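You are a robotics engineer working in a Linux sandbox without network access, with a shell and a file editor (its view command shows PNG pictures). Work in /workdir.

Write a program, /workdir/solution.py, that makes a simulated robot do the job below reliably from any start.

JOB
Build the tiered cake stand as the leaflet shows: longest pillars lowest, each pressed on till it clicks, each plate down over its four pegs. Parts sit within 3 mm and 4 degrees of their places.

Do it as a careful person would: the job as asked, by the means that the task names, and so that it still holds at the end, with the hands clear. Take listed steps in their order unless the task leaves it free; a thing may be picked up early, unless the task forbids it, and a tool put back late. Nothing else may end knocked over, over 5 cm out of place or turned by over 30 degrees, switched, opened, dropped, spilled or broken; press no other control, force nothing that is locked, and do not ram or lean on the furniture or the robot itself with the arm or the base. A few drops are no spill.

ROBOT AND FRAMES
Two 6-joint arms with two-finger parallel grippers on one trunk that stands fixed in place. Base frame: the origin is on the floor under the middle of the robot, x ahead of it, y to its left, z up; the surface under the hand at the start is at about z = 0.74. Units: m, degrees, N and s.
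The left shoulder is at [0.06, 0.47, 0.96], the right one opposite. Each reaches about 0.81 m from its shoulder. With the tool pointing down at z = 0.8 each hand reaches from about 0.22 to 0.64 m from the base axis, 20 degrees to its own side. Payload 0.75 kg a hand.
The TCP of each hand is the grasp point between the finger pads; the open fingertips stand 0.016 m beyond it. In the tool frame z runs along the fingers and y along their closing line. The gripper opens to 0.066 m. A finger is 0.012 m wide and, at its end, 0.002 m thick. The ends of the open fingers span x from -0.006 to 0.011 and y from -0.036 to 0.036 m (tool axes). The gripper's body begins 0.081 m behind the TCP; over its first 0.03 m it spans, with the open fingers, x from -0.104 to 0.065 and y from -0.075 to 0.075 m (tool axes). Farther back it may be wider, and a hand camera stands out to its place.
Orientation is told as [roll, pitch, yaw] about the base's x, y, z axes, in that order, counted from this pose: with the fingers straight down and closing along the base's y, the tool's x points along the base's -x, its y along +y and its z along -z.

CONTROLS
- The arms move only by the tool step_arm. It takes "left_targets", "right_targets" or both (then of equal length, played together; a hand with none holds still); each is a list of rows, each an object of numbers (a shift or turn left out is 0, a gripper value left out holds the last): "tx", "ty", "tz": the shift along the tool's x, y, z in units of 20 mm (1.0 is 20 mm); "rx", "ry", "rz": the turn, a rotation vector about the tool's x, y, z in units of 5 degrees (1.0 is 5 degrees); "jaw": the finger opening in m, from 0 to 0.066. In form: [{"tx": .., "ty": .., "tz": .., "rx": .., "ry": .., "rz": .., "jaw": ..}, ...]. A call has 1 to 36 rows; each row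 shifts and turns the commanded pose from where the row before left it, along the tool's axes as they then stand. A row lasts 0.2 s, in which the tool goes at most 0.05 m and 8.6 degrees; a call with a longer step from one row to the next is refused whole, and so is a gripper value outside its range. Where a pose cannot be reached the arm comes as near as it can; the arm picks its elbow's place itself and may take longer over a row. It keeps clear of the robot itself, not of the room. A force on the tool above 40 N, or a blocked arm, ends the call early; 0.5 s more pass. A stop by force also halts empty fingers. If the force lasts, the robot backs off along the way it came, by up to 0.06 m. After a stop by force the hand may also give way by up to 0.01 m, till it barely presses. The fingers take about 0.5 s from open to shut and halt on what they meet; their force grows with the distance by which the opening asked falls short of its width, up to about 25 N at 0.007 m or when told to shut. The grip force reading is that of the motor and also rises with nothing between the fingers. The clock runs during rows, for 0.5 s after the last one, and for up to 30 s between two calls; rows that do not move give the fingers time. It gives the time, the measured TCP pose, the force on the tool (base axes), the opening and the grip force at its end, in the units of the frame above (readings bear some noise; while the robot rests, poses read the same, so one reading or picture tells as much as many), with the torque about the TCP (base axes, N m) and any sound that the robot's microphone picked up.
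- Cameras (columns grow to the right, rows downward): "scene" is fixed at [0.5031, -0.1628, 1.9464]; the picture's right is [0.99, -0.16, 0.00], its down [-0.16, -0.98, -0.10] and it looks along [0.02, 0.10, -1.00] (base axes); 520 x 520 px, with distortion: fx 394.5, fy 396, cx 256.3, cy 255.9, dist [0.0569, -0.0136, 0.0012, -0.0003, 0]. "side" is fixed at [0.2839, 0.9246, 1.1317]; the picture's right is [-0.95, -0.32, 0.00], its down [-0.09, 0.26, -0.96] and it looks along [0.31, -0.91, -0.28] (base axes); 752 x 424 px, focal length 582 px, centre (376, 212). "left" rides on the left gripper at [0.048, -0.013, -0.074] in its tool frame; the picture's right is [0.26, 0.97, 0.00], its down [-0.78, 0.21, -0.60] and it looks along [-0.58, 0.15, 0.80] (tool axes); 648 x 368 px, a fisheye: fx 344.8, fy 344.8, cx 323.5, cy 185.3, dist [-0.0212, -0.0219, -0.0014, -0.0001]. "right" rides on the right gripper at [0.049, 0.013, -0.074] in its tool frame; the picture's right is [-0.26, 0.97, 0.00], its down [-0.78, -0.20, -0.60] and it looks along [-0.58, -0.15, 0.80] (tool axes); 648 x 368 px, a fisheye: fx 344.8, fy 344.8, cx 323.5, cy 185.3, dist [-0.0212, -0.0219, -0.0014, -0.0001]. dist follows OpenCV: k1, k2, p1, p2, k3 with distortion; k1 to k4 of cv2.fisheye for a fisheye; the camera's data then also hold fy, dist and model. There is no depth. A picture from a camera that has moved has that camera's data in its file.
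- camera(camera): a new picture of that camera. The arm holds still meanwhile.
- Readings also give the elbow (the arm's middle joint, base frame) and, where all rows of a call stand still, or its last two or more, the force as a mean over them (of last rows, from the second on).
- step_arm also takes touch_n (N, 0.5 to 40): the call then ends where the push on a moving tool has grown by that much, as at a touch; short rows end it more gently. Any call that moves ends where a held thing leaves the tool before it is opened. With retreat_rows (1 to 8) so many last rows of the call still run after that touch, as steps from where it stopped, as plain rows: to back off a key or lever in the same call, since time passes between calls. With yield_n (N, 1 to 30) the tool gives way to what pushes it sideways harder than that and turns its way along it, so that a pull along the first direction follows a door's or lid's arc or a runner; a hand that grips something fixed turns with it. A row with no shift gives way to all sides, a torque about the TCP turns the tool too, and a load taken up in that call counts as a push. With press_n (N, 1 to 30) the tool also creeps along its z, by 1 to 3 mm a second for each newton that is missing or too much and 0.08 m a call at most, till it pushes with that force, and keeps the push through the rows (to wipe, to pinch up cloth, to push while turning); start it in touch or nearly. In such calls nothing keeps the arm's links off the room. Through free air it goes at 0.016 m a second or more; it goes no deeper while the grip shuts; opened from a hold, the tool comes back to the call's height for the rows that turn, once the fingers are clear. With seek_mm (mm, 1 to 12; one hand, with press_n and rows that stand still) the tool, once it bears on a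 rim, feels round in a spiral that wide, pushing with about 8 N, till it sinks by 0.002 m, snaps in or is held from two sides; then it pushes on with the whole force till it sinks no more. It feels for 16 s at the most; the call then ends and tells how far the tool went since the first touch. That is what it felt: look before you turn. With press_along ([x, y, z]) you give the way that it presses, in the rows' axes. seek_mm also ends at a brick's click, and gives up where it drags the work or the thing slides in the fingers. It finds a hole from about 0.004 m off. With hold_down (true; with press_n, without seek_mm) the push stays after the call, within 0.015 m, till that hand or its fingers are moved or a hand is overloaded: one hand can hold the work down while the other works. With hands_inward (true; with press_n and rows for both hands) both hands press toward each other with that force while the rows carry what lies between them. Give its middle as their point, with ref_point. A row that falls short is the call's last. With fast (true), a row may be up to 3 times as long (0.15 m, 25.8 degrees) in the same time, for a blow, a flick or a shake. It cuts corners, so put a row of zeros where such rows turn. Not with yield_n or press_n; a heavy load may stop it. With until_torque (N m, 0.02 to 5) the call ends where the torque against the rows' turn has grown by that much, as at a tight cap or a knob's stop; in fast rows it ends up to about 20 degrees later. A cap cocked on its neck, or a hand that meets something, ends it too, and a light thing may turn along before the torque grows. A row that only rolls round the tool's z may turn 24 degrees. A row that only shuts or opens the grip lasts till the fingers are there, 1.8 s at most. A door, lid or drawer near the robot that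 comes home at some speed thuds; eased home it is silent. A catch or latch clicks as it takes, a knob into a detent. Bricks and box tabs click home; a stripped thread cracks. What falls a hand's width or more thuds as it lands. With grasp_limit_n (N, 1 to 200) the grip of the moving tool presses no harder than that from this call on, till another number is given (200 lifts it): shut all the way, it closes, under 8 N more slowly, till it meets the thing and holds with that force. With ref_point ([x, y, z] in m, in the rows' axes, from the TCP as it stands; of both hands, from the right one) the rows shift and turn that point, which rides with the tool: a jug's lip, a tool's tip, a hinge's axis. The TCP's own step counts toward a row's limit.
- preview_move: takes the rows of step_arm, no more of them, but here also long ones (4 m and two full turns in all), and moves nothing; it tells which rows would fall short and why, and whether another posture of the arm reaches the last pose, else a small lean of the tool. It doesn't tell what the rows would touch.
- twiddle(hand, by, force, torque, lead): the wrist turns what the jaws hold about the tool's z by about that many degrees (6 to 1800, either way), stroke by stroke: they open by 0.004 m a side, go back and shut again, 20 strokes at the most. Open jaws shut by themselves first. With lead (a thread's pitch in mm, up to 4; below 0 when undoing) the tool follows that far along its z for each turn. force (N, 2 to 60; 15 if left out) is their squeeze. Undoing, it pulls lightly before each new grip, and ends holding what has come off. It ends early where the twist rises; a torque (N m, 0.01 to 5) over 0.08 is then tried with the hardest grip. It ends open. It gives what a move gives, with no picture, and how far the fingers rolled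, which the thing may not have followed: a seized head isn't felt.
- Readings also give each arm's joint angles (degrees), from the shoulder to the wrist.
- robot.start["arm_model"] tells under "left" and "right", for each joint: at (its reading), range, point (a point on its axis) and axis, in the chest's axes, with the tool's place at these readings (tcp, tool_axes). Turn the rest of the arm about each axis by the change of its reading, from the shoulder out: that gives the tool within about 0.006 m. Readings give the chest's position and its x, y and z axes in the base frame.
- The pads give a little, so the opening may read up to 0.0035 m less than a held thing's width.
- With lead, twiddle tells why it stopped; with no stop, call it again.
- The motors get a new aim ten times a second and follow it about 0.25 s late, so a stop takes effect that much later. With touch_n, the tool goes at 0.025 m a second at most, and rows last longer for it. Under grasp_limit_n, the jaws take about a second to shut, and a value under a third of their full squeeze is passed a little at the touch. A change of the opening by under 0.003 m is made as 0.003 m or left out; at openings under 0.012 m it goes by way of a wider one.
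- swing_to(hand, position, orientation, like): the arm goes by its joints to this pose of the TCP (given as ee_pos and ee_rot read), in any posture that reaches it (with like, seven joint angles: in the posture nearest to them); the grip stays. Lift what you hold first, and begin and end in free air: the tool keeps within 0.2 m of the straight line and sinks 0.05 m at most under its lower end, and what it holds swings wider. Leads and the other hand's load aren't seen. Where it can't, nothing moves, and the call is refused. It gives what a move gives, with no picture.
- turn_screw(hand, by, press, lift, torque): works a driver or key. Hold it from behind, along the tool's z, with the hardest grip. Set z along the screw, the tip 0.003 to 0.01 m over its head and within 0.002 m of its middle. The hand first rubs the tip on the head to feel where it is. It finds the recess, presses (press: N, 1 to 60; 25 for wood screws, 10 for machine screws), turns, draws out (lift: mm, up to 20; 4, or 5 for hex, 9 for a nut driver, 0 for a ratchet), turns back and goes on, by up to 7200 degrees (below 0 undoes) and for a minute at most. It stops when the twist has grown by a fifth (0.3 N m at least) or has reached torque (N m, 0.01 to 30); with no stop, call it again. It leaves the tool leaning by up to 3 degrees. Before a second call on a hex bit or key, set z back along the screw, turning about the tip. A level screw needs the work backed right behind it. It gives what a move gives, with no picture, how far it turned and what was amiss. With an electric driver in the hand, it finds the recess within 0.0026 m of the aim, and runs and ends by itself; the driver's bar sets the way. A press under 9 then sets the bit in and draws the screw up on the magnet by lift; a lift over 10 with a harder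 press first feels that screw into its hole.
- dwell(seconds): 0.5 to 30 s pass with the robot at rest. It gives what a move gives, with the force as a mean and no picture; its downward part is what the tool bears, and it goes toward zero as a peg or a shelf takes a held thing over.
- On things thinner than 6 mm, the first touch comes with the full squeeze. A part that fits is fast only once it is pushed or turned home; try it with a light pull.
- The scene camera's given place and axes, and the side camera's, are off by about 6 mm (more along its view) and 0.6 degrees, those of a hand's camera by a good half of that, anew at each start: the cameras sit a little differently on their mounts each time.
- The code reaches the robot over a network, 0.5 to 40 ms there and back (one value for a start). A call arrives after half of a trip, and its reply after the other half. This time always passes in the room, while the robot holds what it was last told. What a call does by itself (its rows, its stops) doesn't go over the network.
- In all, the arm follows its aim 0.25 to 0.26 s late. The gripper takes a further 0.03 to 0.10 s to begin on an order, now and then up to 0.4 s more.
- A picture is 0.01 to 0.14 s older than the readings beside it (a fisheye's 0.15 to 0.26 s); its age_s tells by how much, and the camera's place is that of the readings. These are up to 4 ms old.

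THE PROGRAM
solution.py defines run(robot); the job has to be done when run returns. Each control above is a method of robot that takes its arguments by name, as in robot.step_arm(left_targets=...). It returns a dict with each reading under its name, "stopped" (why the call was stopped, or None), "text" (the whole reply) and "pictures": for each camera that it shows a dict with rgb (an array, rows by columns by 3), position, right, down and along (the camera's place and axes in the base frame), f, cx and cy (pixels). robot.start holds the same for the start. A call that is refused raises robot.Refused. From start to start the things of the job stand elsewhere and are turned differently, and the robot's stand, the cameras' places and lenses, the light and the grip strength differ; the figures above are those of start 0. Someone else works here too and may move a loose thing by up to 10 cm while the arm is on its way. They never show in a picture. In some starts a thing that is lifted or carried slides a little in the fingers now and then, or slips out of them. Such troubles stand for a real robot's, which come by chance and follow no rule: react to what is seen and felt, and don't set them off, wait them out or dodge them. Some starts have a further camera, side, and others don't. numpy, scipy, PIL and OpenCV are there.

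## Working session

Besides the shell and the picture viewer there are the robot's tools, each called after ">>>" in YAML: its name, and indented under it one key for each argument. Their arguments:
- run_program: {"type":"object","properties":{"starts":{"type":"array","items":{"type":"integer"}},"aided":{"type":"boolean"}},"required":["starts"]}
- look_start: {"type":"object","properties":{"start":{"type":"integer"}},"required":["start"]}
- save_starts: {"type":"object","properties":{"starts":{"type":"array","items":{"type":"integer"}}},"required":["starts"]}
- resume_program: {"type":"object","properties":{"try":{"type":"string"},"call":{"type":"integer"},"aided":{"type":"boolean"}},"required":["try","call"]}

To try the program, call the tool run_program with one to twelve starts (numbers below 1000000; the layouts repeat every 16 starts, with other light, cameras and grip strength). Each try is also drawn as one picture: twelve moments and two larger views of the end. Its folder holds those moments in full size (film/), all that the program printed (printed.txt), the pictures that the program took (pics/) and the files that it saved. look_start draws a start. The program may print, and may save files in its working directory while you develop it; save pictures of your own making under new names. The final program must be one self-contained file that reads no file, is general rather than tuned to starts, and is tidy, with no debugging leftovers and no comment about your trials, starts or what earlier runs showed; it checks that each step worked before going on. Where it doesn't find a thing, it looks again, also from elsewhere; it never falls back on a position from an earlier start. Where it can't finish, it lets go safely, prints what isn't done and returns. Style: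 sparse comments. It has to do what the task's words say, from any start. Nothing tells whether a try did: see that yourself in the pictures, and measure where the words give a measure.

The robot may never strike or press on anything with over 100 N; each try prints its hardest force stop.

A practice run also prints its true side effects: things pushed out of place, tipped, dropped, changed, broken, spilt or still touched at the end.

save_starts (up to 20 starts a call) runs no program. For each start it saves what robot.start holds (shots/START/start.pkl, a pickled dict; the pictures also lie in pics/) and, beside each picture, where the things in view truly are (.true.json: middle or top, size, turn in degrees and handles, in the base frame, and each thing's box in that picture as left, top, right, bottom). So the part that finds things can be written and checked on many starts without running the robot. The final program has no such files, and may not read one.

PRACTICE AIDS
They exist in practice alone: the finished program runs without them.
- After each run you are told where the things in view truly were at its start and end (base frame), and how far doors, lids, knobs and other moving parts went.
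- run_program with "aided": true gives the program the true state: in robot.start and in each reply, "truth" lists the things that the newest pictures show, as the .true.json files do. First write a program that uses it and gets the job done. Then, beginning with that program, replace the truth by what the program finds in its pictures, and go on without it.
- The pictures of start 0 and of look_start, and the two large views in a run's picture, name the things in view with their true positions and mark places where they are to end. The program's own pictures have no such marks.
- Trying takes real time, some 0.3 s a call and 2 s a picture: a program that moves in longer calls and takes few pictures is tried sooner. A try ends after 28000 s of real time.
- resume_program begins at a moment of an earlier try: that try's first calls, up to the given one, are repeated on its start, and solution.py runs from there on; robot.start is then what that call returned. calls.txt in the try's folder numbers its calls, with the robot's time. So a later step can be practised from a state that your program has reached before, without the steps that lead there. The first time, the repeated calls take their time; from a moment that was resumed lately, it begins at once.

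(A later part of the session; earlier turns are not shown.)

View /workdir/v/ends033.png

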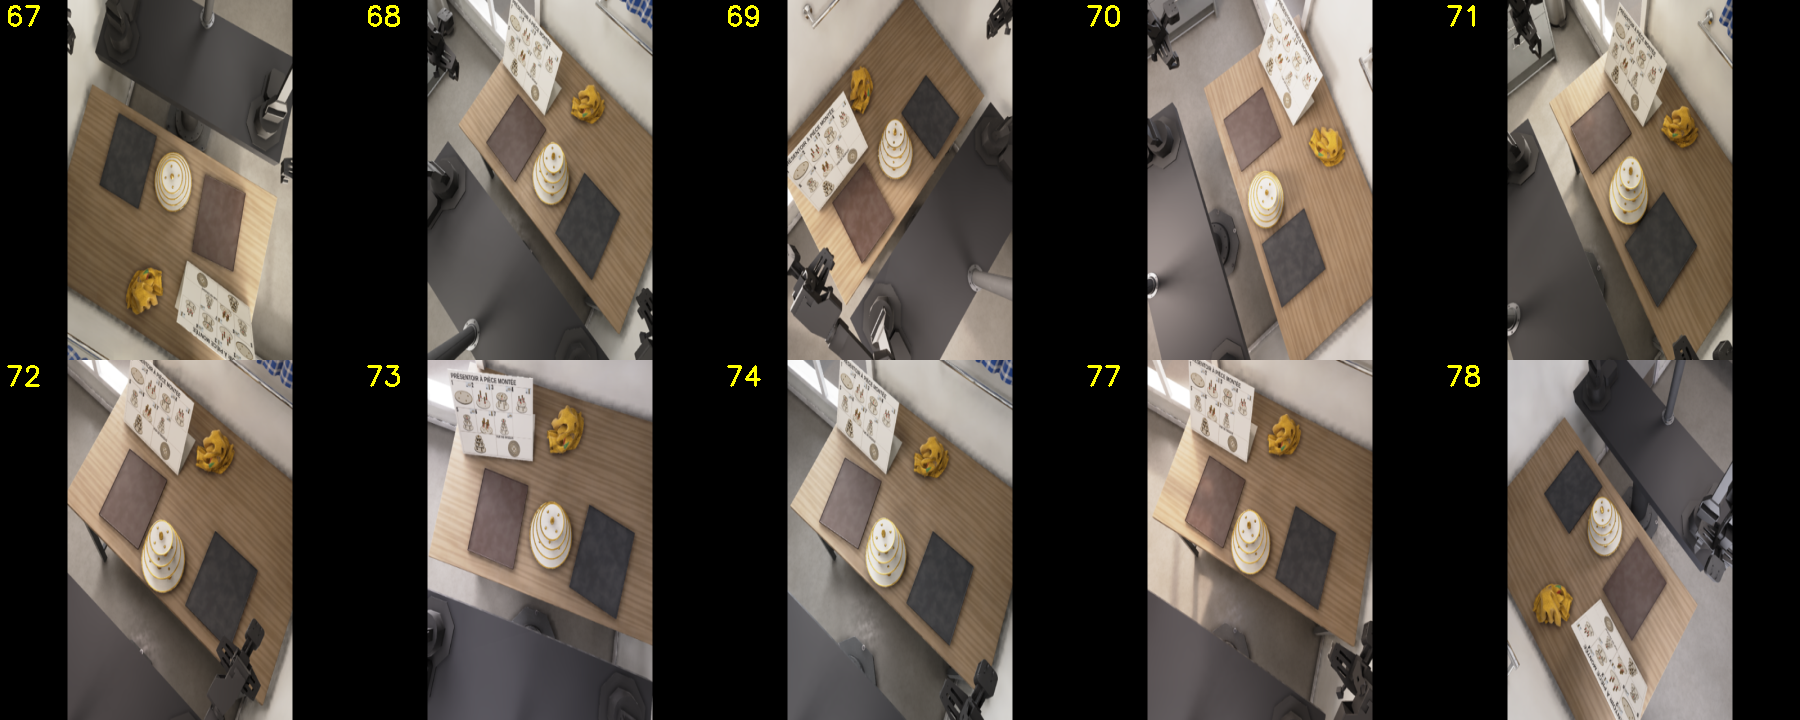

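```bash
cd /workdir && md5sum solution.py && wc -l solution.py && python3 -m py_compile solution.py && echo compiled && grep -nE "open\(|pickle|truth|np\.load|imwrite|imread|\.save\(|DEV|start [0-9]|run 0" solution.py | head -20; ls; grep -nE "^\s*#" solution.py | wc -l
```

```text
b82f4345a7bc3380b5ef05f351d1159e  solution.py
2217 solution.py
compiled
__pycache__
m
m_020
m_022
m_023
m_024
m_031
m_033
m_old
pics
runs
shots
sol_dev_024.py
solution.py
src
start0
t
v
12
```

```bash
cd /workdir && grep -nE '#|"""' solution.py | cut -c1-170 | head -220
```

```text
1:"""Builds the tiered cake stand.
5:"""
24:    """A step did not work."""
27:# ---------------------------------------------------------------- geometry
42:    """The rotation vector that takes pose A to pose B, in A's axes."""
80:    """A pose at p whose z is the given axis."""
92:    """Three shifts along and three turns about the given axes."""
97:    """Signed distances, points by cylinders (rows of foot, axis, length, radius)."""
107:    """How far each ray goes before it meets a cylinder."""
121:# ---------------------------------------------------------------- the arms' build
134:    """The tool's pose, and each joint's axis and a point on it."""
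151:    """The joint angles that give a tool pose, one set for each flip of the wrist."""
178:    """Fingers tilted from straight down toward a heading; with roll 0 the camera is underneath."""
190:    """Corners of each finger's wedge and knuckle, in the tool's axes."""
197:# ---------------------------------------------------------------- the parts
210:    """Cylinder rows for pieces (x, y, bottom, top, radius) of a part at pose M."""
217:    """Its pose lies in the middle of its foot, with z toward its peg."""
243:    """Its pose lies in the middle of its top face; holes lie on its axes, pegs between them."""
266:    """The height of whatever a pillar at each of these points would lie on."""
276:# ---------------------------------------------------------------- pictures
299:    """The place and height of each row's maximum, and whether it lies inside the row."""
308:    """About 0.2 on wood and over 0.4 on gold, the narrow white glints on gold included."""
316:    """A picture, its lens and the camera's pose M."""
353:        """World directions of a hand camera's pixels."""
404:        """How each point's pixel moves along its normal under a twist of the world."""
410:        """The marks' errors in pixels for a part at pose M, and their slopes."""
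428:    """Likely middles of a white disc of this shape within span of a point."""
466:    """Where the plate's white face ends or, if the gilding glares, its top. Also how many such points should show."""
504:    """The holes and bare pegs, each as its middle and its profile (radius, height above the middle)."""
511:    """The middle and area of the hull round some pixels."""
517:    """Where the holes, pegs and knob show as dark spots, and how many should."""
547:    """The turn about its axis that lays the plate's holes and pegs on dark spots."""
556:# ---------------------------------------------------------------- calibration and tracking
563:    """An iterated Kalman filter over each arm's errors and the plates' poses.
567:    """
598:        """Sets a plate's pose and how sure it is, if need be against another plate that it stands on."""
625:        """Sets the view's pose from the state and gives its twists for that arm's state."""
634:        """The plate's twist against the camera for each state."""
642:        """How uncertain the place of a point of the plate is, sideways and against the camera."""
700:        """Refines the state from one plate. None: it is hardly in view. False: it is not there."""
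723:# ---------------------------------------------------------------- finding pillars
726:    """Points of a pillar's outline, with their pixels and outward normals."""
751:    """Where the pillar's gold ends, and how many such points should show."""
776:    """The outlines of the pillars that stand on a plate, as marks of the plate."""
786:    """Moves a part onto the marks that find gives; sigmas tell how freely it shifts and turns in the pivot's axes.
789:    """
816:    """Fits a plate whose knob may have slid and turned between the pads. Gives the share of marks found."""
841:    """Strength and way of the sharp colour edges, as the cosine and sine of twice their normal's angle."""
850:    """Points on arcs (radius, height, half angle, count) round M's z, centred on the side facing the camera."""
857:    """How well arcs lie along edges under each shift."""
869:    """The best score and pose for the top of a held pillar, within spans (mm) of the pose first."""
889:    """Fits a pillar that may have slid and turned between the pads: first its top, then its foot. Gives a score."""
916:    """Above zero for gold that these things don't explain, below zero where no pillar can be."""
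927:    """The evidence within the pillar's outlines: its sum, and its mean."""
934:    """The pillars that lie or stand within a box, the clearest first."""
979:# ---------------------------------------------------------------- moving the arms
989:    """The robot, its latest readings and the sounds heard."""
1014:    """Steers by joint angles, allowing for the joints' errors, friction and give."""
1026:        """The joint readings that go with a pose read from the motors."""
1040:        """How far apart the fingers stand; the pads give when they grip."""
1053:        """Whether the hand rests on something, by more than friction can explain."""
1068:        """The joint readings at which the tool truly has this pose, or None."""
1076:        """How far beyond q the joints must be sent for the tool to push with this force."""
1099:        """Rows are relative, so after a stop the commanded pose has to be set outright."""
1108:        """Takes the joints along a path. A joint trails its aim by a lag that depends on the way it goes."""
1146:        """Brings points of the tool straight over their places at pose M, with the joints that stick least."""
1157:        """Goes on down to a height, leaving the joints to trail as they do."""
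1162:        """Pushes straight down with each force in turn, yielding it with the depth reached."""
1174:        """Lets go of all push without moving."""
1183:        """Notes how a part lies in the hand; a pillar's own axes are turned to face the fingers."""
1199:        """What the camera can see past the fingers and their load, as a view in the tool's axes."""
1208:# ---------------------------------------------------------------- planning
1228:    """Points all over the hand, in the tool's axes."""
1243:    """Points all over the hand and what it holds."""
1252:    """The tool's pose in a part's axes, with the part's axis this deep between the pads."""
1258:    """A hold on a knob or peg, with the fingertips just above the plate."""
1263:    """The tool's pose for a pillar lying at M, rolled about it so that the fingers come from above."""
1268:    """Grows toward the ends of the joints' ranges and the straight wrist."""
1274:    """What stands where, and how much room it leaves the hands."""
1298:        """The leaflet stands behind the left tray, and a wall past the right one and the robot's own side."""
1304:        """Cylinders for all parts but these; a plate that is left out takes its pillars with it."""
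1310:        """The space that the stand will fill by the time that these pillars go on."""
1319:        """Level places with room to lay a pillar: their costs, and the middle and axis that it would have."""
1334:        """The least gap around a tool's points, less an allowance that grows away from the fingertips."""
1346:        """How far a tool's points keep from the trunk, the wall and the leaflet."""
1352:        """The best of these poses for the hand to come straight down to, and to open or shut in."""
1374:        """The best way to take a pillar with the fingers at this angle to its axis."""
1392:        """Ways to take a pillar that need not suit setting it on a peg."""
1408:        """The empty peg farthest from this arm, so that no pillar stands in the way of a later one."""
1413:        """The best way to set a pillar that is held so on the next peg, with shoulder travel left for pressing."""
1424:        """The cheapest pick of a pillar that also lets the arm set it on the next peg, or else best."""
1432:        """The way to bring a held pillar to a resting pose."""
1438:        """Poses to lay a pillar in with their costs, lowest for those from which the setter can mount it."""
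1453:        """The cheapest way to lay a pillar somewhere better."""
1464:        """The place near the base, on bare wood, that both arms reach best."""
1478:        """Whether a pillar lies on a plate."""
1482:        """Whether the base would run into a pillar on its way to the site, or the stand would hem it in."""
1491:        """The cheapest hold on a peg of the base that leads the way."""
1504:        """The four poses in which a plate lies over the pillars of the one below."""
1516:        """The obstacles for fingers that come down beside a plate's knob or pegs."""
1520:        """The cheapest pick of a plate by its knob that also lets the arm bring it home."""
1539:        """The lowest pose straight above M from which the arm can swing freely, or else the highest one."""
1549:        """Poses that raise a held pillar and, where there is room, draw it away from the table's edge."""
1564:        """Joint angles to pass through on the way to a goal, raising the arm and turning it inward as needed."""
1585:# ---------------------------------------------------------------- the table
1588:    """A map from the scene camera of how far each spot lies inside the table, on bare wood and on a tray."""
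1617:# ---------------------------------------------------------------- looking about
1620:    """Swings the arms about and keeps the world in line with what the cameras show."""
1653:        """Tracks the plates that a picture shows."""
1678:        """A function of the tool's pose: the ways from the targets to the camera, and how well each shows."""
1691:        """Adds up to count views, each showing as many targets as it can from a side not yet seen."""
1726:        """Takes more pictures until a point of the plate is known to within a limit."""
1737:        """Finds the plates roughly in the scene camera's picture, and gives that picture."""
1763:        """Points at which the scene camera shows something small and golden or bright; in a thorough search, all."""
1775:        """How many pillars of each length are not accounted for."""
1780:        """Gives the least certain pillars another length as long as one length is there too often."""
1795:        """Pictures of one arm's half of the table; the first one shows a whole plate."""
1806:        """Finds the loose pillars on one arm's half of the table, looking again at those seen poorly."""
1831:        """Checks from near the picking pose that a pillar is where it was. Tells if nothing new lies beside it."""
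1849:# ---------------------------------------------------------------- the job
1865:        """Brings the open fingers straight down around a part. Beside a lying pillar they may meet a tray's rim."""
1922:        """Lowers the load until it rests, and lets go."""
1935:        """Lays the held pillar in the first of these poses that has room, or else back where it came from."""
1954:        """Moves one pillar that lies on a plate or in the stand's way, and tells if there was one."""
1966:        """Draws the base by a peg toward the site."""
2016:        """Looks at how the pillar lies in the fingers."""
2027:        """Lowers the load to the tool pose M, lining up its holes just above the pegs."""
2082:        """Looks at how the plate hangs in the fingers. A poor fit counts only if it shows a plain slide."""
2123:            # Pressing has drawn each tier toward the arm by the play of its holes; the top one makes up for it.
2141:        """Counts a plate as part of the stand if it lies down on all four pillars, and tells if it does."""
2152:        """Frees the hands after a step went wrong."""
```

```bash
cd /workdir && ls runs | tail -30; for d in runs/*033*; do echo "== $d"; ls $d | head; done | head -60
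```

```text
029_start40
030_start40
031_start41
031_start48
031_start51
031_start52
031_start55
031_start58
031_start59
031_start61
031_start62
031_start66
032_start53
032_start54
032_start56
032_start57
032_start60
032_start63
032_start64
032_start65
033_start67
033_start68
033_start69
033_start70
033_start71
033_start72
033_start73
033_start74
033_start77
033_start78
== runs/033_start67
calls.txt
film
film.png
pics
printed.txt
solution.py
== runs/033_start68
calls.txt
film
film.png
pics
printed.txt
solution.py
== runs/033_start69
calls.txt
film
film.png
pics
printed.txt
solution.py
== runs/033_start70
calls.txt
film
film.png
pics
printed.txt
solution.py
== runs/033_start71
calls.txt
film
film.png
pics
printed.txt
solution.py
== runs/033_start72
calls.txt
film
film.png
pics
printed.txt
solution.py
== runs/033_start73
calls.txt
film
film.png
pics
printed.txt
solution.py
== runs/033_start74
calls.txt
film
film.png
pics
printed.txt
solution.py
== runs/033_start77
calls.txt
film
film.png
```

```bash
cd /workdir && for d in runs/033_*; do echo "== $d $(md5sum < $d/solution.py | cut -c1-8)"; cat $d/printed.txt | cut -c1-200; done; sed -n 1,25p solution.py; sed -n 2100,2217p solution.py
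```

```text
== runs/033_start67 b82f4345
Trying again: the small plate is not where it was
== runs/033_start68 b82f4345
Trying again: the pillar does not lie in the hand as it should
== runs/033_start69 b82f4345
Trying again: the pillar does not lie in the hand as it should
== runs/033_start70 b82f4345
== runs/033_start71 b82f4345
== runs/033_start72 b82f4345
== runs/033_start73 b82f4345
Trying again: the right hand did not get a proper hold
== runs/033_start74 b82f4345
Trying again: the right hand did not get a proper hold
== runs/033_start77 b82f4345
== runs/033_start78 b82f4345
Trying again: the left arm was stopped: stopped in row 6 (left hand): the held thing left the tool; the commanded pose is now the measured one
Trying again: something is in the way of the left hand
"""Builds the tiered cake stand.

The hand cameras track the plates, which also calibrates the soft arms as they work. Each part is
looked at again just before it is taken, and each step is checked before the next one begins.
"""
import contextlib
import functools
import itertools
from collections import Counter, namedtuple

import cv2
import numpy as np
from scipy import ndimage
from scipy.spatial.transform import Rotation

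rad = np.radians
norm = np.linalg.norm
UP = np.array([0.0, 0.0, 1.0])
DOWN_POSE = np.diag([-1.0, 1.0, -1.0])
TABLE = 0.740


class Trouble(Exception):
    """A step did not work."""


        def home(shift=0):
            return moved(world.homes(plate)[index], shift) @ arm.hold

        arm.jaw = WIDE
        self.swing_over(arm, moved(world.homes(plate)[index] @ hold, 0.02 * UP))
        self.locate(arm, below, [self.look(arm)], 0.001, below.pegs[0])
        self.take(plan._replace(pick=plan.pick._replace(M=plate.M @ hold)))
        self.check_plate(arm)
        self.swing_over(arm, home())
        for hop in HOPS:
            arm.glide(home(hop + 0.02 * UP))
            self.check_plate(arm)
            self.lower_over(arm, home(hop), plate.holes, 0.008)
            height = arm.tool[2, 3] - home()[2, 3]
            depth = max(depth for _, depth in arm.press((3, 6)))
            if abs(height - depth) < 0.003:
                break
            arm.relax()
            arm.glide(moved(arm.tool, 0.01 * UP), learn=False)
        else:
            raise Trouble("the %s would not go over its pegs" % plate.shape.name)
        if not len(plate.pegs):
            # Pressing has drawn each tier toward the arm by the play of its holes; the top one makes up for it.
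            away = unit((arm.tool[:3, 3] - shoulder(arm.side)) * [1, 1, 0])
            arm.relax()
            arm.align(moved(arm.tool, 0.0015 * away), np.zeros((1, 3)))
        self.let_go(arm, 0.044).unsettled = True
        self.tracker.expect(plate, world.homes(plate)[index], 0.0015, 0.003, rad(2), rad(1.5), below)
        self.tracker.loosen(below, 0.0007, rad(0.4))
        self.rise(arm)
        arm.jaw = WIDE
        views, targets = self.locate(arm, plate, [], 0.002), self.outline_of(plate)
        for tolerance in (0.0025, 0.003):
            if self.accept(plate, tolerance):
                return
            self.view_of(arm, targets, views)
        if not self.accept(plate):
            raise Trouble("the %s does not lie down on its pillars" % plate.shape.name)

    def accept(self, plate, tolerance=0.004):
        """Counts a plate as part of the stand if it lies down on all four pillars, and tells if it does."""
        for M in self.world.homes(plate):
            off = apply(plate.M, plate.holes) - apply(M, plate.holes)
            if np.abs(off).max() < tolerance:
                below = self.world.top
                plate.placed, plate.unsettled, plate.seat = True, False, inverse(below.M) @ M
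                self.tracker.expect(plate, M, 0.001, 0.0002, rad(0.1), rad(1), below)
                break
        return plate.placed

    def recover(self):
        """Frees the hands after a step went wrong."""
        for arm in self.arms:
            if arm.part and arm.empty:
                if isinstance(arm.part, Plate):
                    arm.part.unsettled = True
                    self.tracker.expect(arm.part, arm.carried, 0.02, 0.02, rad(5), 1.0)
                arm.part = None
            if not arm.part and arm.jaw == 0:
                self.let_go(arm, min(arm.opening + 0.022, WIDE))
            if np.abs(arm.q - PARKED).max() > rad(6):
                self.stale = [arm]
                self.rise(arm)
            if isinstance(arm.part, Pillar):
                arm.part.M = arm.carried
                self.lay(arm, [rest for _, rest in self.world.rests(arm, arm.part, arm, ANY_SEAT)])
            elif arm.part:
                plate = self.set_down(arm, self.origin @ arm.hold, 0.044)
                self.tracker.expect(plate, self.origin, 0.005, 0.002, rad(0.3), rad(5))
                self.rise(arm)
            arm.jaw = WIDE
        self.stale = self.stale or list(self.arms)

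    def step(self):
        world, top = self.world, self.world.top
        world.squeeze = 0
        if self.stale:
            self.survey(self.stale)
            if max(self.missing()) > 0 and len(self.stale) == 1:
                self.survey([arm for arm in self.arms if arm not in self.stale])
            self.thorough = max(self.missing()) > 0
            self.stale, world.site = [], self.plates[0].M[:3, 3] if world.begun else world.best_site()
        elif self.clear_site():
            return
        elif not world.begun and self.drags < 4 and norm((world.site - top.M[:3, 3])[:2]) > 0.012:
            self.drag_base()
        elif len(top.filled) < 4:
            self.mount_pillar()
        elif not self.accept(world.spare[0]):
            self.mount_plate(world.spare[0])

    def build(self):
        troubles, shaken = Counter(), False
        while self.world.spare and troubles[self.world.progress] < PATIENCE:
            try:
                if shaken:
                    self.recover()
                shaken = False
                self.step()
            except Exception as trouble:
                print("Trying again:", trouble)
                troubles[self.world.progress] += 1
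                shaken = True
        for action in [self.recover] * shaken + [functools.partial(self.park, arm) for arm in self.arms]:
            try:
                action()
            except Exception as trouble:
                print("Could not get clear:", trouble)
        for plate in self.world.spare:
            below = self.plates[plate.level - 1]
            print("Not done: the %s, and %d of the %s pillars under it."
                  % (plate.shape.name, 4 - len(below.filled), PILLAR_NAMES[below.level]))


def run(robot):
    builder = Builder(robot)
    builder.build()
```

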